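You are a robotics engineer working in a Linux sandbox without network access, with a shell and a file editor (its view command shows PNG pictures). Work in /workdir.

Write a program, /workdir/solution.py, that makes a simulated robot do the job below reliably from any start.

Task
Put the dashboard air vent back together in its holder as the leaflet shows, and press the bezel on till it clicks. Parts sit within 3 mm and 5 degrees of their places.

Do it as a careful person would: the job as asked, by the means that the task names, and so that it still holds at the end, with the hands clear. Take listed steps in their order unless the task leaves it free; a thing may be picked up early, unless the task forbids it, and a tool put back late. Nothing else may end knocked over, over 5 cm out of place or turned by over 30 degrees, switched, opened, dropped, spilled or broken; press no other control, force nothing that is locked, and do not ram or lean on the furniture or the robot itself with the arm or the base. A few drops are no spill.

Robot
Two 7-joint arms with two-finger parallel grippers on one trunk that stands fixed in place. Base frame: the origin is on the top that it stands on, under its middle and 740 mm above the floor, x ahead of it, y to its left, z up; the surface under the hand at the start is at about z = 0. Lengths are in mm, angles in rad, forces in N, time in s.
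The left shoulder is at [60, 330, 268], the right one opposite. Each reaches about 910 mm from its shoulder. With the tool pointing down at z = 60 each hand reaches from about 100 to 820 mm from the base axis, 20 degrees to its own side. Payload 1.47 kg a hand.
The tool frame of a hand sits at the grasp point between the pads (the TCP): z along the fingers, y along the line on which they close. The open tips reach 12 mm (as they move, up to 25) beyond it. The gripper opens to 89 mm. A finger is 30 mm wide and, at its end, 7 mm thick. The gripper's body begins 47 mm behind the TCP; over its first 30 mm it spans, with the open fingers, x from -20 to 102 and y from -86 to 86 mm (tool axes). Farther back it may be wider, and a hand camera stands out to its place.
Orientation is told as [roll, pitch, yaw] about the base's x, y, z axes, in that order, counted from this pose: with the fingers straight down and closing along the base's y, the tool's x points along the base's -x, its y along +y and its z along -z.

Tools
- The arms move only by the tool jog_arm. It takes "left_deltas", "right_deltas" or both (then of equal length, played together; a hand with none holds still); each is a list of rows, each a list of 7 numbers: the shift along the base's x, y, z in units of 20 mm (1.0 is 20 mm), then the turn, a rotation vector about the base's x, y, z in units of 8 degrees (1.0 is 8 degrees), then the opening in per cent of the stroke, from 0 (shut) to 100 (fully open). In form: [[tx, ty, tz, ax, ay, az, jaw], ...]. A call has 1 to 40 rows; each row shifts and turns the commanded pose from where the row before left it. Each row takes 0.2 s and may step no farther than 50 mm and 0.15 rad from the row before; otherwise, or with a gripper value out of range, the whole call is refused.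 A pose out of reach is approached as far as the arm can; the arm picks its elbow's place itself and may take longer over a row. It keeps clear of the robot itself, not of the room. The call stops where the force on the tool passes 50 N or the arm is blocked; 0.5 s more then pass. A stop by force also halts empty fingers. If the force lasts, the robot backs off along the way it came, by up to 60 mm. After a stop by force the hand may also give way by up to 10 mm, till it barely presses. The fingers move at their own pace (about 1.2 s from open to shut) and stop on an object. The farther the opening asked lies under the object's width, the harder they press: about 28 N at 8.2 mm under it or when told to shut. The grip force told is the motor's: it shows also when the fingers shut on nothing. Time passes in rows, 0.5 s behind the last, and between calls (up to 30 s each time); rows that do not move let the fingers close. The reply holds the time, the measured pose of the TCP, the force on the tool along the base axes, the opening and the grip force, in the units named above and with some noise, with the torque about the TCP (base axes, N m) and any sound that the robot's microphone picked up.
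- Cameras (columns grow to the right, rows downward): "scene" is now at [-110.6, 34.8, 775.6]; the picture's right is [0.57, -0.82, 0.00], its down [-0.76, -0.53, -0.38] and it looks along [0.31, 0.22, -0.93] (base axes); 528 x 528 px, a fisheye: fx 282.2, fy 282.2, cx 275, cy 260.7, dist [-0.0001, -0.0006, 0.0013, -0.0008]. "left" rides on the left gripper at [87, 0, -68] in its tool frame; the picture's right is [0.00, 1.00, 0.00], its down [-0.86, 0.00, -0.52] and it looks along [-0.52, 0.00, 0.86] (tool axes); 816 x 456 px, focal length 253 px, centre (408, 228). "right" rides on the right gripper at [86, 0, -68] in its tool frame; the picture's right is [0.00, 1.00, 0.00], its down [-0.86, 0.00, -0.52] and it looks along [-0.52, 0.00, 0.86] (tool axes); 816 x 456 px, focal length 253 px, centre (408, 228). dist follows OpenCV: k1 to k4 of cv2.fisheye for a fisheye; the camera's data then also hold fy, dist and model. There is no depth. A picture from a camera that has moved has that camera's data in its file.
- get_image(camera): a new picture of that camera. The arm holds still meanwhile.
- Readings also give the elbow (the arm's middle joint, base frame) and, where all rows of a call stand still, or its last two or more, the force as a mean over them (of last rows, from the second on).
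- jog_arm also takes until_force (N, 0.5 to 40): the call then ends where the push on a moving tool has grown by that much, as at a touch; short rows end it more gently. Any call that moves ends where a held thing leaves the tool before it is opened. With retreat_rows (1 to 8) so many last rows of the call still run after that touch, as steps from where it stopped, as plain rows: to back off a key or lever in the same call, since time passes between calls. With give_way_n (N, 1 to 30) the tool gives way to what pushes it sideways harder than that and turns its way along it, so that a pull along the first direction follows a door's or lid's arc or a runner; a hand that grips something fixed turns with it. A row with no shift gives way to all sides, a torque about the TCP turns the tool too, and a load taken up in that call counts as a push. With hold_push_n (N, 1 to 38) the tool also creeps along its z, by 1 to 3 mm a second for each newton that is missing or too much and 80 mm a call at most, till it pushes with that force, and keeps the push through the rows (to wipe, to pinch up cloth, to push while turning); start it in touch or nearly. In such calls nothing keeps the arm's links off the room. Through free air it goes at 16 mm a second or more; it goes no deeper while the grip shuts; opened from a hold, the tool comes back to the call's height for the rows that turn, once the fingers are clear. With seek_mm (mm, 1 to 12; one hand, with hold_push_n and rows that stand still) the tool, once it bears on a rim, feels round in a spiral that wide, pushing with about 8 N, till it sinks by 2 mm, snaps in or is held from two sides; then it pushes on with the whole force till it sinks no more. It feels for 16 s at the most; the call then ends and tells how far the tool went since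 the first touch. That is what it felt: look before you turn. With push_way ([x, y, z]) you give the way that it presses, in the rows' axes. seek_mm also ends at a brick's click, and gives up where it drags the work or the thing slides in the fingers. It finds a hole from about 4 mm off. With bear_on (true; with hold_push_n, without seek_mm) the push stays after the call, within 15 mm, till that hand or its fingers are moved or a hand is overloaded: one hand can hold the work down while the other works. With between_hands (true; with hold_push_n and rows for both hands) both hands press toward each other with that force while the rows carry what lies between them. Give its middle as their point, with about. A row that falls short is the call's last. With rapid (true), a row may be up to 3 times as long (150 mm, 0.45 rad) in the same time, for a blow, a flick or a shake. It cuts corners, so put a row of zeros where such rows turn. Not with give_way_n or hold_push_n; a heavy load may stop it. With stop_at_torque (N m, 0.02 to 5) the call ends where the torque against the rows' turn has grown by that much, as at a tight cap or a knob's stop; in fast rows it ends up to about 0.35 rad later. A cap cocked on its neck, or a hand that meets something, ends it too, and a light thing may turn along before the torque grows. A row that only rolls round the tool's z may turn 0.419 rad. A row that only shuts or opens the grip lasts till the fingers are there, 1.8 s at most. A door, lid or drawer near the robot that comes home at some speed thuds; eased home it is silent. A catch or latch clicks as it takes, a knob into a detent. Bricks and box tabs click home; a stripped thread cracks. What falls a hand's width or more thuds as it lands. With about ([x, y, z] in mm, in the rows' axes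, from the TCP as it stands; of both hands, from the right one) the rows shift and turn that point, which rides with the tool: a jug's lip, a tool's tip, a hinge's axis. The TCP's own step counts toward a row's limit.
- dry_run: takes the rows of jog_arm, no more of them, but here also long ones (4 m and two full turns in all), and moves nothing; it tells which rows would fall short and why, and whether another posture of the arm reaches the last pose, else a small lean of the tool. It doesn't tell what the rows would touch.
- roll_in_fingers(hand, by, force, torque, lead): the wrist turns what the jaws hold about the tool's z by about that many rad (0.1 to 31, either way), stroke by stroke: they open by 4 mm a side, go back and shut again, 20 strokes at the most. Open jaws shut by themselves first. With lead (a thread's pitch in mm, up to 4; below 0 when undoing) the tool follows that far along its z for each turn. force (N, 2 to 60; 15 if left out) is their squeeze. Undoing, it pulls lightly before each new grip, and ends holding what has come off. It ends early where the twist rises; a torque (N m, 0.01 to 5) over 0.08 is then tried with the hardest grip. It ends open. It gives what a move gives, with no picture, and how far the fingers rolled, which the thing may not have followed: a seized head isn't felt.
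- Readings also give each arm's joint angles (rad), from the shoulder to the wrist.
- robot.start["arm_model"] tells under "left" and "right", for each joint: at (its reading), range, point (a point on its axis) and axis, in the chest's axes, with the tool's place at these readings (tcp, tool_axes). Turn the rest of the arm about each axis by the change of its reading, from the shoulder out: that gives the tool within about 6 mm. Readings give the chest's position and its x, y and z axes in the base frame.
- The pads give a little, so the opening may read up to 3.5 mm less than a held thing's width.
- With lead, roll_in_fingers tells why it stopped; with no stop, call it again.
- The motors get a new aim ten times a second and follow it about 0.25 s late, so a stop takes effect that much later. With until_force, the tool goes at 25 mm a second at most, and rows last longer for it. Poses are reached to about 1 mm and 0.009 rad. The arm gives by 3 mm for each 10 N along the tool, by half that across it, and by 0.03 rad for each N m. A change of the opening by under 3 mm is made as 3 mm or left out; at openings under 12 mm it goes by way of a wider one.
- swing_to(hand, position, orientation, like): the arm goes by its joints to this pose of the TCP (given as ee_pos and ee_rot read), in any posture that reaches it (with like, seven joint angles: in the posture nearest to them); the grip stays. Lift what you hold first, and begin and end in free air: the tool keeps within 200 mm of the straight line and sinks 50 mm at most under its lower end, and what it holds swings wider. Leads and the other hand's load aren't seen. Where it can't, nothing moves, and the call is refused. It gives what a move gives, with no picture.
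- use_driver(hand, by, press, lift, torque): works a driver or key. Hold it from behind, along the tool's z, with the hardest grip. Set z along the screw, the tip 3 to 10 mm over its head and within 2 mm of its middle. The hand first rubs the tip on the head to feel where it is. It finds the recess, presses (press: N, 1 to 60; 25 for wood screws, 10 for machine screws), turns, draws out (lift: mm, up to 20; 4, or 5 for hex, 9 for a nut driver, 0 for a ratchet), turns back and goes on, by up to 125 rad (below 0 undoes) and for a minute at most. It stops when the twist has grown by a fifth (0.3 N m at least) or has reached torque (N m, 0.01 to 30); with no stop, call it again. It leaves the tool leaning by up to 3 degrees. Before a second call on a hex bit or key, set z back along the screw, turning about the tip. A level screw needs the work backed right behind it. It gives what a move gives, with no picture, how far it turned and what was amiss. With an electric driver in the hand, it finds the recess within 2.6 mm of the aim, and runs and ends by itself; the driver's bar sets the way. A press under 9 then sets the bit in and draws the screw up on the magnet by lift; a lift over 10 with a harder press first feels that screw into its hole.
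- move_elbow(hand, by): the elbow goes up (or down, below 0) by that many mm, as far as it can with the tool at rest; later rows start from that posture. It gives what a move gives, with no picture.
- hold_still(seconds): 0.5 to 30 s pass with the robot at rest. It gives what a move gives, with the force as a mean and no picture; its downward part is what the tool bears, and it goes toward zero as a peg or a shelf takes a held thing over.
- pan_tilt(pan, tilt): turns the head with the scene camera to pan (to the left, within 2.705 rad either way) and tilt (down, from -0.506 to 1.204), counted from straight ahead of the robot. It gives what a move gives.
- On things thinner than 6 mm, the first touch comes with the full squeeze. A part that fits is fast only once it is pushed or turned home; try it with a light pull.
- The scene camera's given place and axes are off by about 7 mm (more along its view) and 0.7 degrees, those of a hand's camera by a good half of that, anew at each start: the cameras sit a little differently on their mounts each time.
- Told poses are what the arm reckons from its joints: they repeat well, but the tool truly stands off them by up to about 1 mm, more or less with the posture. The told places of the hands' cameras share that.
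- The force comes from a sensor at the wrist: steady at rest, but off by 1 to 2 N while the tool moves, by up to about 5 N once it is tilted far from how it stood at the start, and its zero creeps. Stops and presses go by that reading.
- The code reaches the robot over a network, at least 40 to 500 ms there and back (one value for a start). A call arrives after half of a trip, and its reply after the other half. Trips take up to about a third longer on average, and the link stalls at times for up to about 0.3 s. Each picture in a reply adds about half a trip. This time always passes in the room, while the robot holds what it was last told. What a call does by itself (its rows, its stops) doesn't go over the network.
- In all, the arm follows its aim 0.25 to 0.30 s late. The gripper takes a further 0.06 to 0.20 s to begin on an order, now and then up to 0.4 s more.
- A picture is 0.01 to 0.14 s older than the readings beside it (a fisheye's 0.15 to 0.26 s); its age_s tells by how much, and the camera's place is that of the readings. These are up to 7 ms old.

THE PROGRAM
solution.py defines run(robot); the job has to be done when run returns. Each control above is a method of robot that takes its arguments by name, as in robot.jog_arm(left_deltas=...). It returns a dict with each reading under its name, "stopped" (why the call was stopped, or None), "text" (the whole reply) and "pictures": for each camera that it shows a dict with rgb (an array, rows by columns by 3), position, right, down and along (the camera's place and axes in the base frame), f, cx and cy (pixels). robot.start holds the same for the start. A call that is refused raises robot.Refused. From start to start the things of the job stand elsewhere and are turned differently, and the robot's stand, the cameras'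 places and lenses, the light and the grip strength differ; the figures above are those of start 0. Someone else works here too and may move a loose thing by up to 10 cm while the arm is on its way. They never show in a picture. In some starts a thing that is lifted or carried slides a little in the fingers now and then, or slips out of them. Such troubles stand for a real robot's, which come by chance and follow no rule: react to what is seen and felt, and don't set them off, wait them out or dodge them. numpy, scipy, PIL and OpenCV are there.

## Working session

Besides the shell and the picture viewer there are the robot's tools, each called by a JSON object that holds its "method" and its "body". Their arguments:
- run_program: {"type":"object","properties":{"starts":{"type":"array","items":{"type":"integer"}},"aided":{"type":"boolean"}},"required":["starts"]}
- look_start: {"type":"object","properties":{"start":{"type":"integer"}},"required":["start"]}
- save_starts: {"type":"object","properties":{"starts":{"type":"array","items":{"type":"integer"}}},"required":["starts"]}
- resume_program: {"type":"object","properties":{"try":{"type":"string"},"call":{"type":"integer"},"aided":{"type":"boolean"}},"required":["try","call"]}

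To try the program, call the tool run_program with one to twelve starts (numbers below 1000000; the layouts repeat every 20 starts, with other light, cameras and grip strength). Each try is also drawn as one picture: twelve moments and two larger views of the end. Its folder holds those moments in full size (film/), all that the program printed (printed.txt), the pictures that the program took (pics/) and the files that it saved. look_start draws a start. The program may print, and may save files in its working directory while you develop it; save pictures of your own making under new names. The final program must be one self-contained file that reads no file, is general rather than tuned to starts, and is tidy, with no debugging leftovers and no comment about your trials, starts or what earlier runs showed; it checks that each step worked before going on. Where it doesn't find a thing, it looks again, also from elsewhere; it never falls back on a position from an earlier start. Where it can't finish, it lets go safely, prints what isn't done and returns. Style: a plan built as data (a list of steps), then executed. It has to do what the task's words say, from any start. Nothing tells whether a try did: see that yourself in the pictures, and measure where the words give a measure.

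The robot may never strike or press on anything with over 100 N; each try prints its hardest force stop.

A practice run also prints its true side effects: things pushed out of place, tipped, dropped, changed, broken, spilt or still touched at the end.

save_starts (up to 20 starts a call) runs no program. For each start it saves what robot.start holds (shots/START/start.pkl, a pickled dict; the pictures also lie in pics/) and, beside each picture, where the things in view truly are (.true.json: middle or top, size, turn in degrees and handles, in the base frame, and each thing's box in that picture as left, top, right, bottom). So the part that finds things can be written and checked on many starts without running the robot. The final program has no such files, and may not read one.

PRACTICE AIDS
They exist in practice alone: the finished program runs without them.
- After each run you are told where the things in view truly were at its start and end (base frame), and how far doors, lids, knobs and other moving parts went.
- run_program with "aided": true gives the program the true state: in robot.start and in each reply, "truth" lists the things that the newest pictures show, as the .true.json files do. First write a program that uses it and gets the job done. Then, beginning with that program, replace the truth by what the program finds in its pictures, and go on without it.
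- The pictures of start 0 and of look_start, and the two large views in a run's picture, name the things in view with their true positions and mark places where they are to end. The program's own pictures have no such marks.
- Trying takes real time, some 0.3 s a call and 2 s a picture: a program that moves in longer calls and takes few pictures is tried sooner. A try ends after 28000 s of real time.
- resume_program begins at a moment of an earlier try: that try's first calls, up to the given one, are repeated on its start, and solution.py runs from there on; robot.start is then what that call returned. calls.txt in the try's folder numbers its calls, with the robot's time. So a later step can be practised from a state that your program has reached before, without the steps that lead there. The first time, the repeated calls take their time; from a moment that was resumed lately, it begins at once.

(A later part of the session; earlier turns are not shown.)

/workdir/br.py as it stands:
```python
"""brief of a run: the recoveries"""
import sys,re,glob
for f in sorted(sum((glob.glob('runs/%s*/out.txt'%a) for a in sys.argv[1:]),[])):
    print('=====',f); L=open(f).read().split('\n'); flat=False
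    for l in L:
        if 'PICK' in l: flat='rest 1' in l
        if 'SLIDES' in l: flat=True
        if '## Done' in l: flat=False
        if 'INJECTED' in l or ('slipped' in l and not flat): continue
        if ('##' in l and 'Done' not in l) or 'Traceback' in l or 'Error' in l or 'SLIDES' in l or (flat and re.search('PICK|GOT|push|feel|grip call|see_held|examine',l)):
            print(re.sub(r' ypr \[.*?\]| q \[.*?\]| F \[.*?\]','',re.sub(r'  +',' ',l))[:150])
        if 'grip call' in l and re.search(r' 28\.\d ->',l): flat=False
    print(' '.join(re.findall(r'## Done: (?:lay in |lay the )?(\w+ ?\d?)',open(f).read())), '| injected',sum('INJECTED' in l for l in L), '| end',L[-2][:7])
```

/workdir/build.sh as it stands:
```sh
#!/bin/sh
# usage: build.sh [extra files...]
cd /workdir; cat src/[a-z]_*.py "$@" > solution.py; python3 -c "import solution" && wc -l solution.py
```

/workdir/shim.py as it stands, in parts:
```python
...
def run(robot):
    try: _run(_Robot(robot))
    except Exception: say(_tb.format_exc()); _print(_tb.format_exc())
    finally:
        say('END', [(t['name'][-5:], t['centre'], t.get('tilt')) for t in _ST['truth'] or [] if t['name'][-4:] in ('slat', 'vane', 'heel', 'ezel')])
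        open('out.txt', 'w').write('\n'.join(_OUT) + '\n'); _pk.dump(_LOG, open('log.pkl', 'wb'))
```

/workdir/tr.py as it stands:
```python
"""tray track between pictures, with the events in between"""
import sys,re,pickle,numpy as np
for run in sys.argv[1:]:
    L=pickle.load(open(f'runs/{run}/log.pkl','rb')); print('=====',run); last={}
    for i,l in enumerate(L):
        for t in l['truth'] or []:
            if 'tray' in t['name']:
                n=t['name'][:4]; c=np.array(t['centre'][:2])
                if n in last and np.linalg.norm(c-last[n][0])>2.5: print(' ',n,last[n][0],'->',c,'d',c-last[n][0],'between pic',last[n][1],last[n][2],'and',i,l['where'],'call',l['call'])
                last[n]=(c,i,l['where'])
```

View /workdir/pics/a.png

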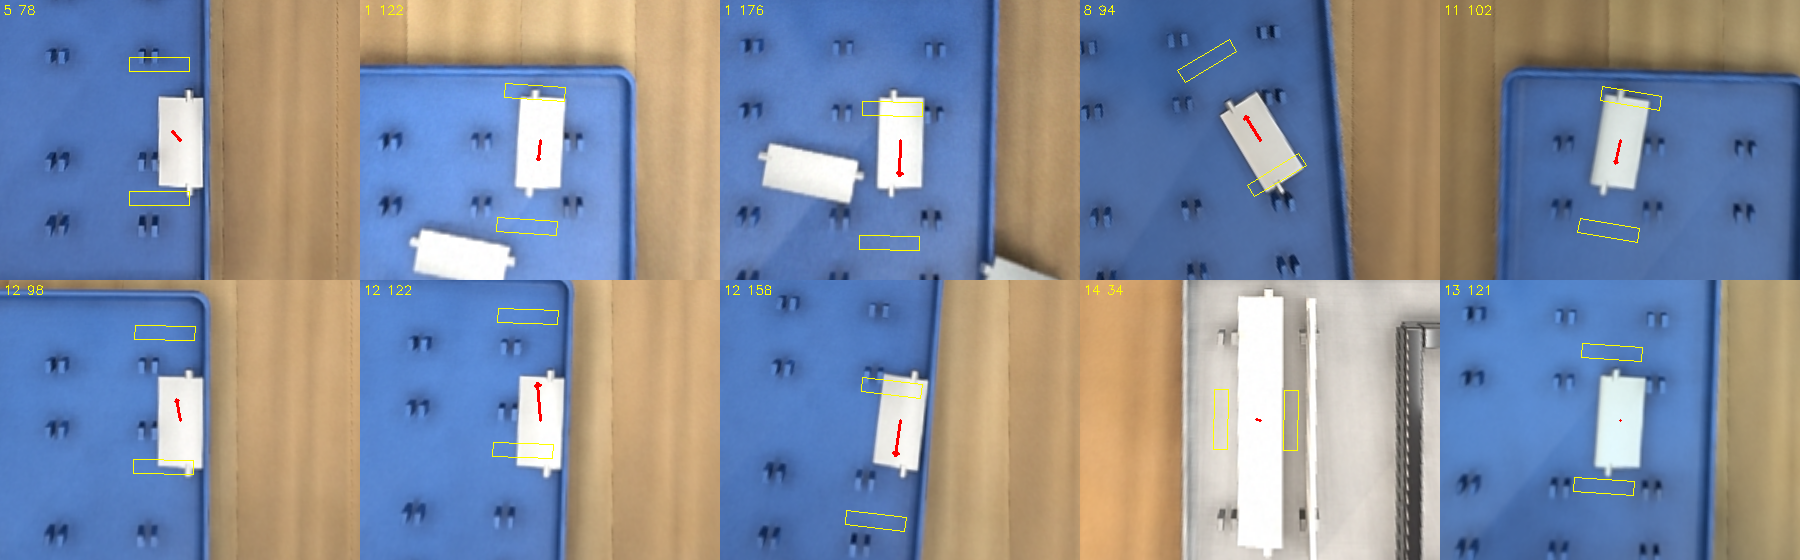

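{"method": "run_program", "body": {"starts": [11,12,13,18], "aided": true}}

```text
start 11: the program ran to its end; ended at 247 s after 126 calls; force stops 0; side effects: none; picture: runs/030_start11/film.png
truly, at the start (base frame, mm): silver slat middle [202.0, 435.0, 15.0], turned -91.0 degrees; silver slat middle [247.0, 434.0, 15.0], turned -91.0 degrees; silver slat middle [292.0, 433.0, 15.0], turned -91.0 degrees; silver slat middle [200.0, 351.0, 15.0], turned -91.0 degrees; silver slat middle [245.0, 350.0, 15.0], turned -91.0 degrees; silver slat middle [290.0, 349.0, 15.0], turned -91.0 degrees; white vane middle [187.0, -74.0, 15.0], turned -90.0 degrees; white vane middle [227.0, -74.0, 15.0], turned -90.0 degrees; red thumb wheel middle [210.0, -192.0, 22.0], turned -90.0 degrees; black bezel middle [302.0, -107.0, 11.0], turned -90.0 degrees; air vent leaflet middle [548.0, 187.0, 133.0], turned -90.0 degrees; vent housing middle [250.0, 150.0, 51.0], turned -90.0 degrees; vent holder middle [250.0, 150.0, 19.0], turned -90.0 degrees; grey parts tray middle [256.0, -108.0, 7.0], turned -90.0 degrees; garage door section middle [826.0, 39.0, 427.0], turned to -0.0 degrees (shut 0.0, open 95.0)
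truly, at the end (base frame, mm): silver slat middle [202.0, 435.0, 15.0], turned -91.0 degrees; silver slat middle [247.0, 434.0, 15.0], turned -91.0 degrees; silver slat middle [292.0, 433.0, 15.0], turned -91.0 degrees; silver slat middle [200.0, 351.0, 15.0], turned -91.0 degrees; silver slat middle [245.0, 350.0, 15.0], turned -91.0 degrees; silver slat middle [290.0, 349.0, 15.0], turned -91.0 degrees; white vane middle [176.0, -74.0, 12.0], turned -33.0 degrees; white vane middle [261.0, 164.0, 46.0], turned -90.0 degrees; red thumb wheel middle [210.0, -192.0, 22.0], turned -90.0 degrees; black bezel middle [302.0, -107.0, 11.0], turned -90.0 degrees; grey parts tray middle [256.0, -108.0, 7.0], turned -90.0 degrees; vent housing middle [250.0, 150.0, 51.0], turned -90.0 degrees; vent holder middle [250.0, 150.0, 19.0], turned -90.0 degrees; blue parts tray middle [246.0, 392.0, 6.0], turned -91.0 degrees
truly, parts that move: garage door section turns from 0 (shut) to 95 (open) degrees: -0 at the start, -0 to -0 on the way, -0 at the end
Trying again, as the part slipped out of the fingers
Trying again, as the part slipped out of the fingers
Traceback (most recent call last):
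  File "solution.py", line 1183, in run
    try: _run(_Robot(robot))
         ~~~~^^^^^^^^^^^^^^^
  File "solution.py", line 1112, in run
    step.action(job, *step.arguments)
    ~~~~~~~~~~~^^^^^^^^^^^^^^^^^^^^^^
  File "solution.py", line 1048, in fit_part
    self.insert(arm, kind, sighting.rest.grip, self.pick(arm, kind, sighting), seat)
                                               ~~~~~~~~~^^^^^^^^^^^^^^^^^^^^^
  File "solution.py", line 1194, in _pick2
    say('  PICK', kind.name, 'rest', kind.rests.index(sighting.rest), _P(sighting.pose))
                                     ~~~~~~~~~~~~~~~~^^^^^^^^^^^^^^^
ValueError: Rest(pose=array([[ 1.,  0.,  0.,  0.],
       [ 0.,  0., -1., -4.],
       [ 0.,  1.,  0.,  2.],
       [ 0.,  0.,  0.,  1.]]), face=3, probes=[([(-39.333333333333336, -5, 19.666666666666668, 3)], [(-39.333333333333336, -15, 19.666666666666668, 2)]), ([(-39.333333333333336, 5, 19.666666666666668, 3)], [(-39.333333333333336, 15, 19.666666666666668, 2)]), ([(0, -5, 19.666666666666668, 3)], [(0, -15, 19.666666666666668, 2)]), ([(0, 5, 19.666666666666668, 3)], [(0, 15, 19.666666666666668, 2)]), ([(39.333333333333336, -5, 19.666666666666668, 3)], [(39.333333333333336, -15, 19.666666666666668, 2)]), ([(39.333333333333336, 5, 19.666666666666668, 3)], [(39.333333333333336, 15, 19.666666666666668, 2)]), ([(0, 0, 59.0, 8)], [(-73, 0, 3, 8)]), ([(0, 0, 59.0, 8)], [(73, 0, 3, 8)])], yaws=45, twins=(0, 3.141592653589793), slack=(7, 0, 5, 0, 0.15, 0), grip=Grip(held=array([[  1.,   0.,   0.,  24.],
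       [  0.,   0.,  -1.,  -4.],
       [  0.,   1.,   0., -23.],
       [  0.,   0.,   0.,   1.]]), width=22, opening=28, slide=(2, 0, 1.5, 0, 0.012, 0), catches=90, entered=85, let_go=79, swing=1.13, lean=0.1, either_way=True, follows_roll=True, off_floor=True, leeway=24)) is not in list

start 12: the program ran to its end; ended at 138 s after 82 calls; force stops 0; side effects: none; picture: runs/030_start12/film.png
truly, at the start (base frame, mm): silver slat middle [205.0, 432.0, 15.0], turned -90.0 degrees; silver slat middle [250.0, 432.0, 15.0], turned -90.0 degrees; silver slat middle [295.0, 432.0, 15.0], turned -90.0 degrees; silver slat middle [205.0, 348.0, 15.0], turned -90.0 degrees; silver slat middle [250.0, 348.0, 15.0], turned -90.0 degrees; silver slat middle [295.0, 348.0, 15.0], turned -90.0 degrees; white vane middle [187.0, -76.0, 15.0], turned -90.0 degrees; white vane middle [227.0, -76.0, 15.0], turned -90.0 degrees; red thumb wheel middle [209.0, -194.0, 22.0], turned -90.0 degrees; black bezel middle [301.0, -110.0, 11.0], turned -90.0 degrees; vent housing middle [250.0, 150.0, 51.0], turned -90.0 degrees; air vent leaflet middle [535.0, 250.0, 133.0], turned -89.0 degrees; vent holder middle [250.0, 150.0, 19.0], turned -90.0 degrees; grey parts tray middle [255.0, -110.0, 7.0], turned -90.0 degrees; garage door section middle [826.0, 39.0, 427.0], turned to -0.0 degrees (shut 0.0, open 95.0)
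truly, at the end (base frame, mm): silver slat middle [205.0, 432.0, 15.0], turned -90.0 degrees; silver slat middle [250.0, 432.0, 15.0], turned -90.0 degrees; silver slat middle [295.0, 432.0, 15.0], turned -90.0 degrees; silver slat middle [205.0, 348.0, 15.0], turned -90.0 degrees; silver slat middle [250.0, 348.0, 15.0], turned -90.0 degrees; silver slat middle [295.0, 348.0, 15.0], turned -90.0 degrees; white vane middle [176.0, -76.0, 13.0], turned -89.0 degrees; white vane middle [262.0, 165.0, 46.0], turned -90.0 degrees; red thumb wheel middle [209.0, -194.0, 22.0], turned -90.0 degrees; black bezel middle [301.0, -110.0, 11.0], turned -90.0 degrees; grey parts tray middle [255.0, -110.0, 7.0], turned -90.0 degrees; vent housing middle [251.0, 150.0, 51.0], turned -90.0 degrees; vent holder middle [250.0, 150.0, 19.0], turned -90.0 degrees; blue parts tray middle [250.0, 390.0, 6.0], turned -90.0 degrees
truly, parts that move: garage door section turns from 0 (shut) to 95 (open) degrees: -0 at the start, -0 to -0 on the way, -0 at the end
Trying again, as the part slipped out of the fingers
Traceback (most recent call last):
  File "solution.py", line 1183, in run
    try: _run(_Robot(robot))
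         ~~~~^^^^^^^^^^^^^^^
  File "solution.py", line 1112, in run
    step.action(job, *step.arguments)
    ~~~~~~~~~~~^^^^^^^^^^^^^^^^^^^^^^
  File "solution.py", line 1048, in fit_part
    self.insert(arm, kind, sighting.rest.grip, self.pick(arm, kind, sighting), seat)
                                               ~~~~~~~~~^^^^^^^^^^^^^^^^^^^^^
  File "solution.py", line 1194, in _pick2
    say('  PICK', kind.name, 'rest', kind.rests.index(sighting.rest), _P(sighting.pose))
                                     ~~~~~~~~~~~~~~~~^^^^^^^^^^^^^^^
ValueError: Rest(pose=array([[ 1.,  0.,  0.,  0.],
       [ 0.,  0., -1., -4.],
       [ 0.,  1.,  0.,  2.],
       [ 0.,  0.,  0.,  1.]]), face=3, probes=[([(-39.333333333333336, -5, 19.666666666666668, 3)], [(-39.333333333333336, -15, 19.666666666666668, 2)]), ([(-39.333333333333336, 5, 19.666666666666668, 3)], [(-39.333333333333336, 15, 19.666666666666668, 2)]), ([(0, -5, 19.666666666666668, 3)], [(0, -15, 19.666666666666668, 2)]), ([(0, 5, 19.666666666666668, 3)], [(0, 15, 19.666666666666668, 2)]), ([(39.333333333333336, -5, 19.666666666666668, 3)], [(39.333333333333336, -15, 19.666666666666668, 2)]), ([(39.333333333333336, 5, 19.666666666666668, 3)], [(39.333333333333336, 15, 19.666666666666668, 2)]), ([(0, 0, 59.0, 8)], [(-73, 0, 3, 8)]), ([(0, 0, 59.0, 8)], [(73, 0, 3, 8)])], yaws=45, twins=(0, 3.141592653589793), slack=(7, 0, 5, 0, 0.15, 0), grip=Grip(held=array([[  1.,   0.,   0.,   0.],
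       [  0.,   0.,  -1.,  -4.],
       [  0.,   1.,   0., -23.],
       [  0.,   0.,   0.,   1.]]), width=22, opening=28, slide=(2, 0, 1.5, 0, 0.012, 0), catches=90, entered=85, let_go=79, swing=1.13, lean=0.1, either_way=True, follows_roll=True, off_floor=True, leeway=24)) is not in list

start 13: the program ran to its end; ended at 203 s after 101 calls; force stops 0; side effects: none; picture: runs/030_start13/film.png
truly, at the start (base frame, mm): silver slat middle [205.0, 432.0, 15.0], turned -90.0 degrees; silver slat middle [250.0, 432.0, 15.0], turned -90.0 degrees; silver slat middle [295.0, 432.0, 15.0], turned -90.0 degrees; silver slat middle [205.0, 348.0, 15.0], turned -90.0 degrees; silver slat middle [250.0, 348.0, 15.0], turned -90.0 degrees; silver slat middle [295.0, 348.0, 15.0], turned -90.0 degrees; white vane middle [187.0, -76.0, 15.0], turned -90.0 degrees; white vane middle [227.0, -76.0, 15.0], turned -90.0 degrees; red thumb wheel middle [209.0, -194.0, 22.0], turned -90.0 degrees; black bezel middle [301.0, -110.0, 11.0], turned -90.0 degrees; vent housing middle [250.0, 150.0, 51.0], turned -90.0 degrees; air vent leaflet middle [537.0, 125.0, 133.0], turned -98.0 degrees; vent holder middle [250.0, 150.0, 19.0], turned -90.0 degrees; grey parts tray middle [255.0, -110.0, 7.0], turned -90.0 degrees
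truly, at the end (base frame, mm): silver slat middle [205.0, 432.0, 15.0], turned -90.0 degrees; silver slat middle [250.0, 432.0, 15.0], turned -90.0 degrees; silver slat middle [295.0, 432.0, 15.0], turned -90.0 degrees; silver slat middle [205.0, 348.0, 15.0], turned -90.0 degrees; silver slat middle [250.0, 348.0, 15.0], turned -90.0 degrees; silver slat middle [295.0, 348.0, 15.0], turned -90.0 degrees; white vane middle [135.0, -78.0, 2.0], turned -88.0 degrees; white vane middle [261.0, 166.0, 46.0], turned -90.0 degrees; red thumb wheel middle [209.0, -194.0, 22.0], turned -90.0 degrees; black bezel middle [301.0, -110.0, 11.0], turned -90.0 degrees; grey parts tray middle [255.0, -110.0, 7.0], turned -90.0 degrees; vent housing middle [251.0, 150.0, 51.0], turned -90.0 degrees; vent holder middle [250.0, 150.0, 19.0], turned -90.0 degrees; blue parts tray middle [250.0, 390.0, 6.0], turned -90.0 degrees; air vent leaflet middle [537.0, 125.0, 133.0], turned -98.0 degrees
Trying again, as the part slipped out of the fingers
Traceback (most recent call last):
  File "solution.py", line 1183, in run
    try: _run(_Robot(robot))
         ~~~~^^^^^^^^^^^^^^^
  File "solution.py", line 1112, in run
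    step.action(job, *step.arguments)
    ~~~~~~~~~~~^^^^^^^^^^^^^^^^^^^^^^
  File "solution.py", line 1048, in fit_part
    self.insert(arm, kind, sighting.rest.grip, self.pick(arm, kind, sighting), seat)
                                               ~~~~~~~~~^^^^^^^^^^^^^^^^^^^^^
  File "solution.py", line 1194, in _pick2
    say('  PICK', kind.name, 'rest', kind.rests.index(sighting.rest), _P(sighting.pose))
                                     ~~~~~~~~~~~~~~~~^^^^^^^^^^^^^^^
ValueError: Rest(pose=array([[ 1.,  0.,  0.,  0.],
       [ 0.,  0., -1., -4.],
       [ 0.,  1.,  0.,  2.],
       [ 0.,  0.,  0.,  1.]]), face=3, probes=[([(-39.333333333333336, -5, 19.666666666666668, 3)], [(-39.333333333333336, -15, 19.666666666666668, 2)]), ([(-39.333333333333336, 5, 19.666666666666668, 3)], [(-39.333333333333336, 15, 19.666666666666668, 2)]), ([(0, -5, 19.666666666666668, 3)], [(0, -15, 19.666666666666668, 2)]), ([(0, 5, 19.666666666666668, 3)], [(0, 15, 19.666666666666668, 2)]), ([(39.333333333333336, -5, 19.666666666666668, 3)], [(39.333333333333336, -15, 19.666666666666668, 2)]), ([(39.333333333333336, 5, 19.666666666666668, 3)], [(39.333333333333336, 15, 19.666666666666668, 2)]), ([(0, 0, 59.0, 8)], [(-73, 0, 3, 8)]), ([(0, 0, 59.0, 8)], [(73, 0, 3, 8)])], yaws=45, twins=(0, 3.141592653589793), slack=(7, 0, 5, 0, 0.15, 0), grip=Grip(held=array([[  1.,   0.,   0.,   0.],
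       [  0.,   0.,  -1.,  -4.],
       [  0.,   1.,   0., -23.],
       [  0.,   0.,   0.,   1.]]), width=22, opening=28, slide=(2, 0, 1.5, 0, 0.012, 0), catches=90, entered=85, let_go=79, swing=1.13, lean=0.1, either_way=True, follows_roll=True, off_floor=True, leeway=24)) is not in list

start 18: the program ran to its end; ended at 282 s after 144 calls; force stops 0; side effects: none; picture: runs/030_start18/film.png
truly, at the start (base frame, mm): silver slat middle [205.0, 432.0, 15.0], turned -90.0 degrees; silver slat middle [250.0, 432.0, 15.0], turned -90.0 degrees; silver slat middle [295.0, 432.0, 15.0], turned -90.0 degrees; silver slat middle [205.0, 348.0, 15.0], turned -90.0 degrees; silver slat middle [250.0, 348.0, 15.0], turned -90.0 degrees; silver slat middle [295.0, 348.0, 15.0], turned -90.0 degrees; white vane middle [187.0, -76.0, 15.0], turned -90.0 degrees; white vane middle [227.0, -76.0, 15.0], turned -90.0 degrees; red thumb wheel middle [209.0, -194.0, 22.0], turned -90.0 degrees; black bezel middle [301.0, -110.0, 11.0], turned -90.0 degrees; air vent leaflet middle [550.0, 151.0, 133.0], turned -84.0 degrees; vent housing middle [250.0, 150.0, 51.0], turned -90.0 degrees; vent holder middle [250.0, 150.0, 19.0], turned -90.0 degrees; grey parts tray middle [255.0, -110.0, 7.0], turned -90.0 degrees; garage door section middle [826.0, 39.0, 427.0], turned to -0.0 degrees (shut 0.0, open 95.0)
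truly, at the end (base frame, mm): white vane middle [171.0, -74.0, 12.0], turned -90.0 degrees; white vane middle [261.0, 164.0, 46.0], turned -91.0 degrees; red thumb wheel middle [209.0, -194.0, 22.0], turned -90.0 degrees; black bezel middle [301.0, -110.0, 11.0], turned -90.0 degrees; grey parts tray middle [255.0, -110.0, 7.0], turned -90.0 degrees; vent housing middle [250.0, 150.0, 51.0], turned -90.0 degrees; vent holder middle [250.0, 150.0, 19.0], turned -90.0 degrees; blue parts tray middle [250.0, 390.0, 6.0], turned -90.0 degrees; air vent leaflet middle [550.0, 151.0, 133.0], turned -84.0 degrees
truly, parts that move: garage door section turns from 0 (shut) to 95 (open) degrees: -0 at the start, -0 to -0 on the way, -0 at the end
Trying again, as the part slipped out of the fingers
Trying again, as the right hand sees no vane that it can take
Trying again, as the left hand sees no vane that it can take
Traceback (most recent call last):
  File "solution.py", line 1183, in run
    try: _run(_Robot(robot))
         ~~~~^^^^^^^^^^^^^^^
  File "solution.py", line 1112, in run
    step.action(job, *step.arguments)
    ~~~~~~~~~~~^^^^^^^^^^^^^^^^^^^^^^
  File "solution.py", line 1048, in fit_part
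    self.insert(arm, kind, sighting.rest.grip, self.pick(arm, kind, sighting), seat)
                                               ~~~~~~~~~^^^^^^^^^^^^^^^^^^^^^
  File "solution.py", line 1194, in _pick2
    say('  PICK', kind.name, 'rest', kind.rests.index(sighting.rest), _P(sighting.pose))
                                     ~~~~~~~~~~~~~~~~^^^^^^^^^^^^^^^
ValueError: Rest(pose=array([[ 1.,  0.,  0.,  0.],
       [ 0.,  0., -1., -4.],
       [ 0.,  1.,  0.,  2.],
       [ 0.,  0.,  0.,  1.]]), face=3, probes=[([(-39.333333333333336, -5, 19.666666666666668, 3)], [(-39.333333333333336, -15, 19.666666666666668, 2)]), ([(-39.333333333333336, 5, 19.666666666666668, 3)], [(-39.333333333333336, 15, 19.666666666666668, 2)]), ([(0, -5, 19.666666666666668, 3)], [(0, -15, 19.666666666666668, 2)]), ([(0, 5, 19.666666666666668, 3)], [(0, 15, 19.666666666666668, 2)]), ([(39.333333333333336, -5, 19.666666666666668, 3)], [(39.333333333333336, -15, 19.666666666666668, 2)]), ([(39.333333333333336, 5, 19.666666666666668, 3)], [(39.333333333333336, 15, 19.666666666666668, 2)]), ([(0, 0, 59.0, 8)], [(-73, 0, 3, 8)]), ([(0, 0, 59.0, 8)], [(73, 0, 3, 8)])], yaws=45, twins=(0, 3.141592653589793), slack=(7, 0, 5, 0, 0.15, 0), grip=Grip(held=array([[  1.,   0.,   0.,   0.],
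       [  0.,   0.,  -1.,  -4.],
       [  0.,   1.,   0., -23.],
       [  0.,   0.,   0.,   1.]]), width=22, opening=28, slide=(2, 0, 1.5, 0, 0.012, 0), catches=90, entered=85, let_go=79, swing=1.13, lean=0.1, either_way=True, follows_roll=True, off_floor=True, leeway=24)) is not in list
```

```bash
cd /workdir && sed -i "s/kind.rests.index(sighting.rest)/int(sighting.rest is not kind.rests[0])/" inj.py && sed -i "s/_print(_tb.format_exc())/_print(_tb.format_exc()[-400:])/" shim.py && ./build.sh shim.py inj.py && grep -E "detect|examine|##" runs/030_start18/out.txt | sed -n '12,40p' | cut -c1-220
```

```text
1215 solution.py
  69.0   detect 10 vane  
  85.3   detect 11 vane [165.6 -73.6   6. ] y-90.3 p0.0 r90.0 s0.92; [227.3 -76.8  19. ] y89.9 p0.0 r0.0 s0.90; [274.8   1.   19. ] y-0.2 p0.0 r0.0 s0.62; [ 291.3 -219.5    6. ] y-0.1 p0.0 r90.0 s0.54 | true [171.0, -74.
  94.8   detect 13 vane [227.1 -76.6  19. ] y89.8 p0.0 r0.0 s0.97 | true [227.0, -76.0, 15.0] y-90.0 t0
  94.8   examine [12, 13] vane [227.2 -76.7  19. ] y89.8 p0.0 r0.0 s0.95 | true [227.0, -76.0, 15.0] y-90.0 t0
 128.5   examine [16, 17] vane [260.5 164.7  50. ] y-90.6 p0.0 r0.0 s0.88 | true [261.0, 164.0, 46.0] y-91.0 t0
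 128.5 ## Done: lay in vane 1
 138.4   detect 18 vane [165.5 -73.5   6. ] y-90.4 p0.0 r90.0 s0.92; [165.4 -93.6   6. ] y-90.4 p0.0 r90.0 s0.70; [ 277.7 -219.1    6. ] y-0.0 p0.0 r90.0 s0.68; [ 339.1 -147.    19. ] y89.9 p0.0 r0.0 s0.63 | true [171.0,
 147.9   detect 20 vane [164.  -77.3  19. ] y89.8 p0.0 r0.0 s0.52 | true [171.0, -74.0, 12.0] y-90.0 t52
 147.9   examine [19, 20] vane [164.2 -77.9  19. ] y89.7 p0.0 r0.0 s0.45 | true [171.0, -74.0, 12.0] y-90.0 t52
 153.1   detect 21 vane [173.3 -74.6   6. ] y89.6 p0.0 r90.0 s0.84; [335.  -59.3  19. ] y88.5 p0.0 r0.0 s0.55; [280.2 -82.1  19. ] y90.1 p0.0 r0.0 s0.42; [186.7 -57.5  19. ] y88.1 p0.0 r0.0 s0.33 | true [171.0, -74.0, 12
 163.0   detect 23 vane [164.  -77.3  19. ] y89.9 p0.0 r0.0 s0.52; [178.3 -60.6  19. ] y89.7 p0.0 r0.0 s0.48 | true [171.0, -74.0, 12.0] y-90.0 t52
 163.0   examine [22, 23] vane [164.1 -77.7  19. ] y90.0 p0.0 r0.0 s0.31 | true [171.0, -74.0, 12.0] y-90.0 t52
 163.0   examine [22, 23] vane [182.2 -61.3   5. ] y89.8 p-2.2 r-5.2 s0.42 | true [171.0, -74.0, 12.0] y-90.0 t52
 169.3   detect 24 vane [ 257.5 -222.5   19. ] y0.1 p0.0 r0.0 s0.85; [ 277.1 -221.4   19. ] y1.5 p0.0 r0.0 s0.58; [ 292.3 -221.1   19. ] y1.7 p0.0 r0.0 s0.50; [ 340.  -156.6   19. ] y87.4 p0.0 r0.0 s0.42 | true [171.0, -
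 176.3   detect 25 vane  
 180.8   detect 26 vane [205.1 392.4  19. ] y89.9 p0.0 r0.0 s0.64; [194.  362.6   6. ] y90.0 p0.0 r90.0 s0.62; [250.2 398.6  19. ] y89.9 p0.0 r0.0 s0.54; [295.2 390.6  19. ] y89.9 p0.0 r0.0 s0.53 | true [261.0, 164.0, 46
 180.8 ## Trying again, as the right hand sees no vane that it can take
 209.8   examine [31, 32] vane [239.2 167.3  50. ] y-90.2 p0.0 r0.0 s0.23 | true [261.0, 164.0, 46.0] y-91.0 t0
 209.8   detect 32 vane [288.2  66.9  97. ] y89.7 p0.0 r0.0 s0.42; [199.4  70.5  97. ] y92.3 p0.0 r0.0 s0.30 | true [261.0, 164.0, 46.0] y-91.0 t0
 209.8   examine [31, 32] vane [285.3  62.3  97. ] y89.4 p0.0 r0.0 s0.43 | true [261.0, 164.0, 46.0] y-91.0 t0
 209.8   examine [31, 32] vane [205.8  89.9 115.2] y85.7 p-10.1 r-2.2 s0.36 | true [261.0, 164.0, 46.0] y-91.0 t0
 209.8   detect 32 vane [277.5 152.9  74. ] y89.7 p0.0 r0.0 s0.74 | true [261.0, 164.0, 46.0] y-91.0 t0
 209.8   examine [31, 32] vane [279.  151.2  66.3] y89.8 p-0.3 r10.9 s0.74 | true [261.0, 164.0, 46.0] y-91.0 t0
 225.6   detect 33 vane [250.3 392.1  19. ] y89.9 p0.0 r0.0 s0.75; [295.1 392.   19. ] y89.9 p0.0 r0.0 s0.67; [250.3 374.6  19. ] y90.0 p0.0 r0.0 s0.63; [304.9 366.1   6. ] y-90.3 p0.0 r90.0 s0.62 | true [261.0, 164.0, 4
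 229.8   detect 34 vane [249.5 389.9  19. ] y89.9 p0.0 r0.0 s0.85 | true [261.0, 164.0, 46.0] y-91.0 t0
 234.9   detect 35 vane  
 239.3   detect 36 vane [228.8 -14.4   6. ] y-0.4 p0.0 r90.0 s0.63; [257.4 -14.7   6. ] y-0.2 p0.0 r90.0 s0.60 | true [171.0, -74.0, 12.0] y-90.0 t52
 239.3 ## Trying again, as the left hand sees no vane that it can take
 253.7   examine [37, 38] vane [238.5 163.7  54.8] y-92.6 p5.7 r-34.8 s0.25 | true [261.0, 164.0, 46.0] y-91.0 t0
```

{"method": "run_program", "body": {"starts": [11,12,13,18], "aided": true}}

```text
start 11: the program ran to its end; ended at 1134 s after 524 calls; force stops 1, the hardest at 50 N; side effects: none; picture: runs/031_start11/film.png
truly, at the start (base frame, mm): silver slat middle [202.0, 435.0, 15.0], turned -91.0 degrees; silver slat middle [247.0, 434.0, 15.0], turned -91.0 degrees; silver slat middle [292.0, 433.0, 15.0], turned -91.0 degrees; silver slat middle [200.0, 351.0, 15.0], turned -91.0 degrees; silver slat middle [245.0, 350.0, 15.0], turned -91.0 degrees; silver slat middle [290.0, 349.0, 15.0], turned -91.0 degrees; white vane middle [187.0, -74.0, 15.0], turned -90.0 degrees; white vane middle [227.0, -74.0, 15.0], turned -90.0 degrees; red thumb wheel middle [210.0, -192.0, 22.0], turned -90.0 degrees; black bezel middle [302.0, -107.0, 11.0], turned -90.0 degrees; air vent leaflet middle [548.0, 187.0, 133.0], turned -90.0 degrees; vent housing middle [250.0, 150.0, 51.0], turned -90.0 degrees; vent holder middle [250.0, 150.0, 19.0], turned -90.0 degrees; grey parts tray middle [256.0, -108.0, 7.0], turned -90.0 degrees; garage door section middle [826.0, 39.0, 427.0], turned to -0.0 degrees (shut 0.0, open 95.0)
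truly, at the end (base frame, mm): silver slat middle [245.0, 350.0, 15.0], turned -91.0 degrees; white vane middle [261.0, 164.0, 46.0], turned -90.0 degrees; white vane middle [263.0, -10.0, 11.0], turned -130.0 degrees; red thumb wheel middle [210.0, -186.0, 22.0], turned -90.0 degrees; black bezel middle [304.0, -100.0, 11.0], turned -91.0 degrees; grey parts tray middle [256.0, -102.0, 7.0], turned -90.0 degrees; blue parts tray middle [246.0, 392.0, 6.0], turned -91.0 degrees; teal towel middle [503.0, -395.0, 20.0], its own corners [[523.0, -391.0, 1.0], [573.0, -454.0, 1.0], [517.0, -434.0, 51.0], [436.0, -300.0, 1.0]], 29% lying open
truly, parts that move: garage door section turns from 0 (shut) to 95 (open) degrees: -0 at the start, -0 to -0 on the way, -0 at the end
Trying again, as the part slipped out of the fingers
Trying again, as the part slipped out of the fingers
Trying again, as the part slipped out of the fingers
Trying again, as the fingers did not get round the vane
Trying again, as the fingers did not get round the vane
Trying again, as the right hand sees no vane that it can take
Trying again, as the left hand sees no vane that it can take
Trying again, as the fingers did not get round the vane
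Trying again, as the fingers did not get round the vane
Trying again, as the part slipped out of the fingers
Trying again, as the fingers did not get round the vane
Trying again, as the fingers did not get round the vane
Trying again, as the right hand sees no vane that it can take
Trying again, as the left hand sees no vane that it can take
Trying again, as the fingers did not get round the vane
Stopped, as the vane would not go in. Not done: lay in vane 2; lay in slat 1; lay in slat 2; lay in slat 3; lay in slat 4; lay in slat 5; lay in slat 6; lay in the thumb wheel; lay the bezel on, its small window over the wheel; press the bezel on till it clicks; take the hands clear

start 12: the program ran to its end; ended at 787 s after 480 calls; force stops 0; side effects: none; picture: runs/031_start12/film.png
truly, at the start (base frame, mm): silver slat middle [205.0, 432.0, 15.0], turned -90.0 degrees; silver slat middle [250.0, 432.0, 15.0], turned -90.0 degrees; silver slat middle [295.0, 432.0, 15.0], turned -90.0 degrees; silver slat middle [205.0, 348.0, 15.0], turned -90.0 degrees; silver slat middle [250.0, 348.0, 15.0], turned -90.0 degrees; silver slat middle [295.0, 348.0, 15.0], turned -90.0 degrees; white vane middle [187.0, -76.0, 15.0], turned -90.0 degrees; white vane middle [227.0, -76.0, 15.0], turned -90.0 degrees; red thumb wheel middle [209.0, -194.0, 22.0], turned -90.0 degrees; black bezel middle [301.0, -110.0, 11.0], turned -90.0 degrees; vent housing middle [250.0, 150.0, 51.0], turned -90.0 degrees; air vent leaflet middle [535.0, 250.0, 133.0], turned -89.0 degrees; vent holder middle [250.0, 150.0, 19.0], turned -90.0 degrees; grey parts tray middle [255.0, -110.0, 7.0], turned -90.0 degrees; garage door section middle [826.0, 39.0,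 427.0], turned to -0.0 degrees (shut 0.0, open 95.0)
truly, at the end (base frame, mm): silver slat middle [250.0, 218.0, 70.0], turned -180.0 degrees; silver slat middle [250.0, 175.0, 70.0], turned -180.0 degrees; silver slat middle [250.0, 113.0, 70.0], turned -180.0 degrees; silver slat middle [250.0, 155.0, 70.0], turned 180.0 degrees; silver slat middle [250.0, 134.0, 70.0], turned 0.0 degrees; silver slat middle [249.0, 196.0, 70.0], turned -180.0 degrees; white vane middle [239.0, 165.0, 46.0], turned -90.0 degrees; white vane middle [260.0, 166.0, 46.0], turned -90.0 degrees; red thumb wheel middle [251.0, 84.0, 74.0], turned -90.0 degrees; black bezel middle [250.0, 150.0, 84.0], turned -90.0 degrees; grey parts tray middle [255.0, -111.0, 7.0], turned -90.0 degrees; blue parts tray middle [249.0, 389.0, 6.0], turned -89.0 degrees; teal towel middle [503.0, -395.0, 20.0], its own corners [[523.0, -391.0, 1.0], [573.0, -454.0, 1.0], [517.0, -434.0, 51.0], [436.0, -300.0, 1.0]], 29% lying open
truly, parts that move: garage door section turns from 0 (shut) to 95 (open) degrees: -0 at the start, -0 to -0 on the way, -0 at the end
Trying again, as the part slipped out of the fingers
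Trying again, as the part slipped out of the fingers
Trying again, as the right hand met something on its way
Trying again, as the part slipped out of the fingers
Trying again, as the part slipped out of the fingers
Trying again, as the part slipped out of the fingers
Trying again, as the left hand met something on its way

start 13: the program ran to its end; ended at 1323 s after 685 calls; force stops 0; side effects: none; picture: runs/031_start13/film.png
truly, at the start (base frame, mm): silver slat middle [205.0, 432.0, 15.0], turned -90.0 degrees; silver slat middle [250.0, 432.0, 15.0], turned -90.0 degrees; silver slat middle [295.0, 432.0, 15.0], turned -90.0 degrees; silver slat middle [205.0, 348.0, 15.0], turned -90.0 degrees; silver slat middle [250.0, 348.0, 15.0], turned -90.0 degrees; silver slat middle [295.0, 348.0, 15.0], turned -90.0 degrees; white vane middle [187.0, -76.0, 15.0], turned -90.0 degrees; white vane middle [227.0, -76.0, 15.0], turned -90.0 degrees; red thumb wheel middle [209.0, -194.0, 22.0], turned -90.0 degrees; black bezel middle [301.0, -110.0, 11.0], turned -90.0 degrees; vent housing middle [250.0, 150.0, 51.0], turned -90.0 degrees; air vent leaflet middle [537.0, 125.0, 133.0], turned -98.0 degrees; vent holder middle [250.0, 150.0, 19.0], turned -90.0 degrees; grey parts tray middle [255.0, -110.0, 7.0], turned -90.0 degrees
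truly, at the end (base frame, mm): silver slat middle [250.0, 133.0, 70.0], turned -180.0 degrees; silver slat middle [251.0, 155.0, 70.0], turned 1.0 degrees; silver slat middle [251.0, 175.0, 70.0], turned 0.0 degrees; silver slat middle [250.0, 196.0, 70.0], turned -180.0 degrees; silver slat middle [251.0, 112.0, 70.0], turned -180.0 degrees; silver slat middle [250.0, 217.0, 70.0], turned -180.0 degrees; white vane middle [239.0, 165.0, 46.0], turned -90.0 degrees; white vane middle [261.0, 165.0, 46.0], turned -90.0 degrees; red thumb wheel middle [250.0, 84.0, 74.0], turned -90.0 degrees; black bezel middle [250.0, 150.0, 84.0], turned -90.0 degrees; grey parts tray middle [256.0, -110.0, 7.0], turned -90.0 degrees; teal towel middle [503.0, -395.0, 20.0], its own corners [[523.0, -391.0, 1.0], [573.0, -454.0, 1.0], [517.0, -434.0, 51.0], [436.0, -300.0, 1.0]], 29% lying open; blue parts tray middle [276.0, 351.0, 6.0], turned -92.0 degrees
Trying again, as the part slipped out of the fingers
Trying again, as the part slipped out of the fingers
Trying again, as the part slipped out of the fingers
Trying again, as the part slipped out of the fingers
Trying again, as the part slipped out of the fingers
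Trying again, as the fingers did not get round the slat
Trying again, as the fingers did not get round the slat
Trying again, as the fingers did not get round the slat
Trying again, as the fingers did not get round the slat

start 18: the program ran to its end; ended at 924 s after 433 calls; force stops 0; side effects: none; picture: runs/031_start18/film.png
truly, at the start (base frame, mm): silver slat middle [205.0, 432.0, 15.0], turned -90.0 degrees; silver slat middle [250.0, 432.0, 15.0], turned -90.0 degrees; silver slat middle [295.0, 432.0, 15.0], turned -90.0 degrees; silver slat middle [205.0, 348.0, 15.0], turned -90.0 degrees; silver slat middle [250.0, 348.0, 15.0], turned -90.0 degrees; silver slat middle [295.0, 348.0, 15.0], turned -90.0 degrees; white vane middle [187.0, -76.0, 15.0], turned -90.0 degrees; white vane middle [227.0, -76.0, 15.0], turned -90.0 degrees; red thumb wheel middle [209.0, -194.0, 22.0], turned -90.0 degrees; black bezel middle [301.0, -110.0, 11.0], turned -90.0 degrees; air vent leaflet middle [550.0, 151.0, 133.0], turned -84.0 degrees; vent housing middle [250.0, 150.0, 51.0], turned -90.0 degrees; vent holder middle [250.0, 150.0, 19.0], turned -90.0 degrees; grey parts tray middle [255.0, -110.0, 7.0], turned -90.0 degrees; garage door section middle [826.0, 39.0, 427.0], turned to -0.0 degrees (shut 0.0, open 95.0)
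truly, at the end (base frame, mm): white vane middle [260.0, 165.0, 47.0], turned -90.0 degrees; white vane middle [248.0, 165.0, 49.0], turned 99.0 degrees; red thumb wheel middle [211.0, -193.0, 22.0], turned -90.0 degrees; black bezel middle [306.0, -108.0, 11.0], turned -90.0 degrees; grey parts tray middle [257.0, -109.0, 7.0], turned -90.0 degrees; blue parts tray middle [250.0, 390.0, 6.0], turned -90.0 degrees; teal towel middle [503.0, -395.0, 20.0], its own corners [[523.0, -391.0, 1.0], [573.0, -454.0, 1.0], [517.0, -434.0, 51.0], [436.0, -300.0, 1.0]], 29% lying open
truly, parts that move: garage door section turns from 0 (shut) to 95 (open) degrees: -0 at the start, -0 to -0 on the way, -0 at the end
Trying again, as the part slipped out of the fingers
Trying again, as the part slipped out of the fingers
Trying again, as the part slipped out of the fingers
Trying again, as the part slipped out of the fingers
Trying again, as the fingers did not get round the vane
Trying again, as the fingers did not get round the vane
Trying again, as the fingers did not get round the vane
Trying again, as the part slipped out of the fingers
Trying again, as the right hand sees no vane that it can take
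Trying again, as the left hand sees no vane that it can take
Trying again, as the right hand sees no vane that it can take
Trying again, as the left hand sees no vane that it can take
Trying again, as the right hand sees no vane that it can take
Trying again, as the left hand sees no vane that it can take
Stopped, as the vane would not go in. Not done: lay in vane 2; lay in slat 1; lay in slat 2; lay in slat 3; lay in slat 4; lay in slat 5; lay in slat 6; lay in the thumb wheel; lay the bezel on, its small window over the wheel; press the bezel on till it clicks; take the hands clear
```

```bash
cd /workdir; python3 br.py 031_start12 031_start13 | grep -v "examine" | cut -c1-140; python3 tr.py 031_start13
```

```text
===== runs/031_start12/out.txt
 146.4 ## Trying again, as the right hand met something on its way
 449.1 ## Trying again, as the left hand met something on its way
 474.2 SLIDES 70 [0. 0.] held [ -8. 0. -19.]
 474.2 PICK slat rest 1 [278.4 341.5 6. ] y87.8 p0.0 r90.0
 485.6 feel STOP [271. 341.6 25.4] err [-0.3 0.5 4.7]
 493.7 grip call 297 0 -> 52.0
 493.7 GOT slat [ -8. 0. -19.4]
 500.9 fit see_held [72] slat moved [-0.6 0. -1.4] [249.8 131.6 116.2] y-179.9 p0.0 r86.9 s0.79 | true [249.0, 127.0, 115.0] y0.0 t86
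 503.3 feel ok [249.3 126.9 109.5] err [-0.1 -0.4 -0.8]
 504.9 feel STOP [249.4 126.8 104.6] err [ 0.2 -0.4 3.8]
 506.1 grip call 306 60.8 -> 60.8
 635.1 SLIDES 92 [0. 0.] held [ -2. 0. -19.]
 635.1 PICK slat rest 1 [273.1 430.8 6. ] y75.2 p0.0 r90.0
 646.8 feel STOP [271.8 430.2 25.2] err [ 1. -1.9 3.9]
 652.0 grip call 399 0 -> 52.0
 652.0 GOT slat [ 1.5 -0. -19.2]
 659.6 fit see_held [94] slat moved [ 0.4 -0. -1.5] [250.5 177.2 116.4] y0.1 p0.3 r89.1 s0.50 | true [250.0, 180.0, 115.0] y-178.0 t86
 662.0 feel ok [249.3 175.5 110.5] err [0.9 1. 0.6]
 663.6 feel STOP [249.6 174.5 104.8] err [ 1. -0.1 4.9]
 664.9 grip call 408 60.8 -> 60.8
unfold  find  vane 1 vane 2 slat 1 slat 2 slat 3 slat 4 slat 5 slat 6 the  bezel  press  take  | injected 2 | end  787.3 
===== runs/031_start13/out.txt
 159.2 SLIDES 21 [0. 0.] held [ 0. -4. -23.]
 159.2 PICK vane rest 1 [167.6 -81.6 14. ] y-106.2 p-0.5 r83.7
 171.8 feel ok [172.1 -82.9 33. ] err [ 0.2 -0.3 0.8]
 178.3 grip call 89 0 -> 22.0
 178.3 GOT vane [ 0. -4. -19.]
 186.0 fit see_held [23] vane moved [ 0.8 -0. 0.5] [238.9 163.8 117.3] y-90.1 p0.0 r64.8 s0.41 | true [244.0, 165.0, 118.0] y-90.0 t63
 188.8 feel ok [251.1 164.7 111.3] err [ 0.5 -0.6 0.8]
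 191.6 feel STOP [251.1 164.8 98.4] err [ 0.4 -0.8 4.5]
 192.8 grip call 98 28.2 -> 27.5
 650.8 SLIDES 85 [ -0.4 -26. ] held [ 8. 0. -19.]
 661.9 feel STOP [271.6 453. 31.7] err [-0.2 0. 3.6]
 672.5 SLIDES 88 [ -0.7 -19.7] held [ 8. 0. -19.]
 683.7 feel STOP [272. 446.7 31.7] err [-0.1 -0. 3.1]
 694.1 SLIDES 91 [ 3.3 -9.4] held [ 0. 0. -19.]
 694.1 PICK slat rest 1 [275.2 430.9 6.7] y109.6 p-0.4 r88.8
 707.5 feel STOP [275.6 430.2 32.5] err [-1.3 -0.7 11.3]
 707.5 ## Trying again, as the fingers did not get round the slat
 737.5 SLIDES 98 [ 3.3 -9.4] held [ 0. 0. -19.]
 748.8 feel STOP [272.3 430.1 31.6] err [-0.1 0.3 3.5]
 758.5 SLIDES 101 [0. 0.] held [ 6. 0. -19.]
 758.5 PICK slat rest 1 [276.7 422.1 6. ] y107.7 p-0.0 r90.0
 772.6 feel STOP [282.7 424.4 24.8] err [-1.2 1. 3.8]
 779.5 grip call 402 0 -> 52.0
 779.5 GOT slat [ 5.9 0. -18.8]
 787.5 fit see_held [103] slat moved [0.6 0. 2.7] [250.2 157.9 116.2] y179.9 p-0.2 r87.3 s0.80 | true [250.0, 150.0, 114.0] y0.0 t86
 790.5 feel ok [251.5 159.1 110.3] err [-0.7 0.4 0.7]
 792.4 feel STOP [251.6 158. 104.7] err [-0.8 -0.5 5.3]
 793.7 grip call 411 60.8 -> 60.8
 857.3 SLIDES 113 [-2.5 3.1] held [ 4. 0. -19.]
 868.2 feel STOP [241.7 420.6 38.9] err [-0.1 0.4 5.7]
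 877.6 SLIDES 116 [-0.9 4.4] held [-10. 0. -19.]
 888.6 feel STOP [237.2 425.1 39. ] err [ 0.5 -0.8 6.2]
 898.2 SLIDES 119 [ 11.4 -13.9] held [ 6. 0. -19.]
 898.2 PICK slat rest 1 [232.1 428.4 11.5] y-49.5 p-9.6 r82.7
 911.8 feel STOP [224. 427.8 38.2] err [-2.8 0.9 12. ]
 911.8 ## Trying again, as the fingers did not get round the slat
 937.3 SLIDES 126 [ 11.4 -13.9] held [ 6. 0. -19.]
 948.0 feel STOP [236.6 430.6 38.5] err [ 0.8 -0.1 5.1]
 958.0 SLIDES 129 [-2.5 3.1] held [ 2. 0. -19.]
 968.9 feel STOP [248. 415.2 39. ] err [-0.5 -0.7 6.9]
 978.3 SLIDES 132 [ 11.1 -14.2] held [ 6. 0. -19.]
 978.3 PICK slat rest 1 [244.6 413.9 11.7] y-50.6 p-9.2 r82.3
 991.7 feel STOP [237.1 414.3 37.9] err [-1.8 2. 11. ]
 991.7 ## Trying again, as the fingers did not get round the slat
1017.9 SLIDES 139 [-8.8 -1.8] held [ 10. 0. -19.]
1028.7 feel STOP [247.7 415.5 38.6] err [-0.1 -0.7 5.4]
1038.5 SLIDES 142 [ 11.4 -14. ] held [ 6. 0. -19.]
1049.3 feel STOP [246.1 415.6 38.6] err [0.4 0.2 6.9]
1059.4 SLIDES 145 [ 11.3 -14. ] held [ 6. 0. -19.]
1059.4 PICK slat rest 1 [256.1 398.8 11.1] y-49.9 p-10.4 r83.5
1073.3 feel STOP [248.1 398.5 39. ] err [-1.2 1. 13.4]
1073.3 ## Trying again, as the fingers did not get round the slat
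1097.8 SLIDES 152 [ 11.2 -14.1] held [ 6. 0. -19.]
1108.8 feel STOP [259.7 401.6 38.5] err [ 1.6 -0.3 5.8]
1118.9 SLIDES 155 [-2.4 3.2] held [ 4. 0. -19.]
1130.0 feel STOP [270.9 386.5 39.1] err [-0.4 -0.2 4.1]
1139.4 SLIDES 158 [-2.3 3.2] held [-10. 0. -19.]
1139.4 PICK slat rest 1 [264.9 391. 12.9] y-52.8 p-10.8 r82.6
1153.4 feel STOP [271.7 400.1 31.4] err [-0.1 0.7 3.9]
1160.1 grip call 599 0 -> 52.0
1160.1 GOT slat [ 9.9 -0. -18.9]
1167.5 fit see_held [160] slat moved [ 0.7 -0.1 -2.7] [252.2 180.2 115.1] y-0.4 p0.1 r83.9 s0.61 | true [251.0, 180.0, 112.0] y0.0 t83
1170.5 feel ok [250.3 184.7 110.1] err [-0.3 0.9 -0.4]
1172.1 feel STOP [250.5 184.3 106.1] err [-0.4 0.7 6. ]
1174.6 feel ok [252.1 184.7 110.1] err [0.3 0.6 0.2]
1176.3 feel STOP [252. 183.8 105.6] err [0.2 0. 5.8]
1178.2 grip call 611 60.8 -> 60.8
unfold  find  vane 1 vane 2 slat 1 slat 2 slat 3 slat 4 slat 5 slat 6 the  bezel  press  take  | injected 5 | end 1322.8 
===== 031_start13
  blue [249. 388.] -> [249. 383.] d [ 0. -5.] between pic 88 make_room and 89 make_room call 361
  blue [249. 385.] -> [259. 371.] d [ 10. -14.] between pic 126 make_room and 127 make_room call 500
  blue [259. 370.] -> [270. 357.] d [ 11. -13.] between pic 142 make_room and 143 make_room call 549
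  blue [271. 357.] -> [276. 351.] d [ 5. -6.] between pic 152 make_room and 153 make_room call 578
```

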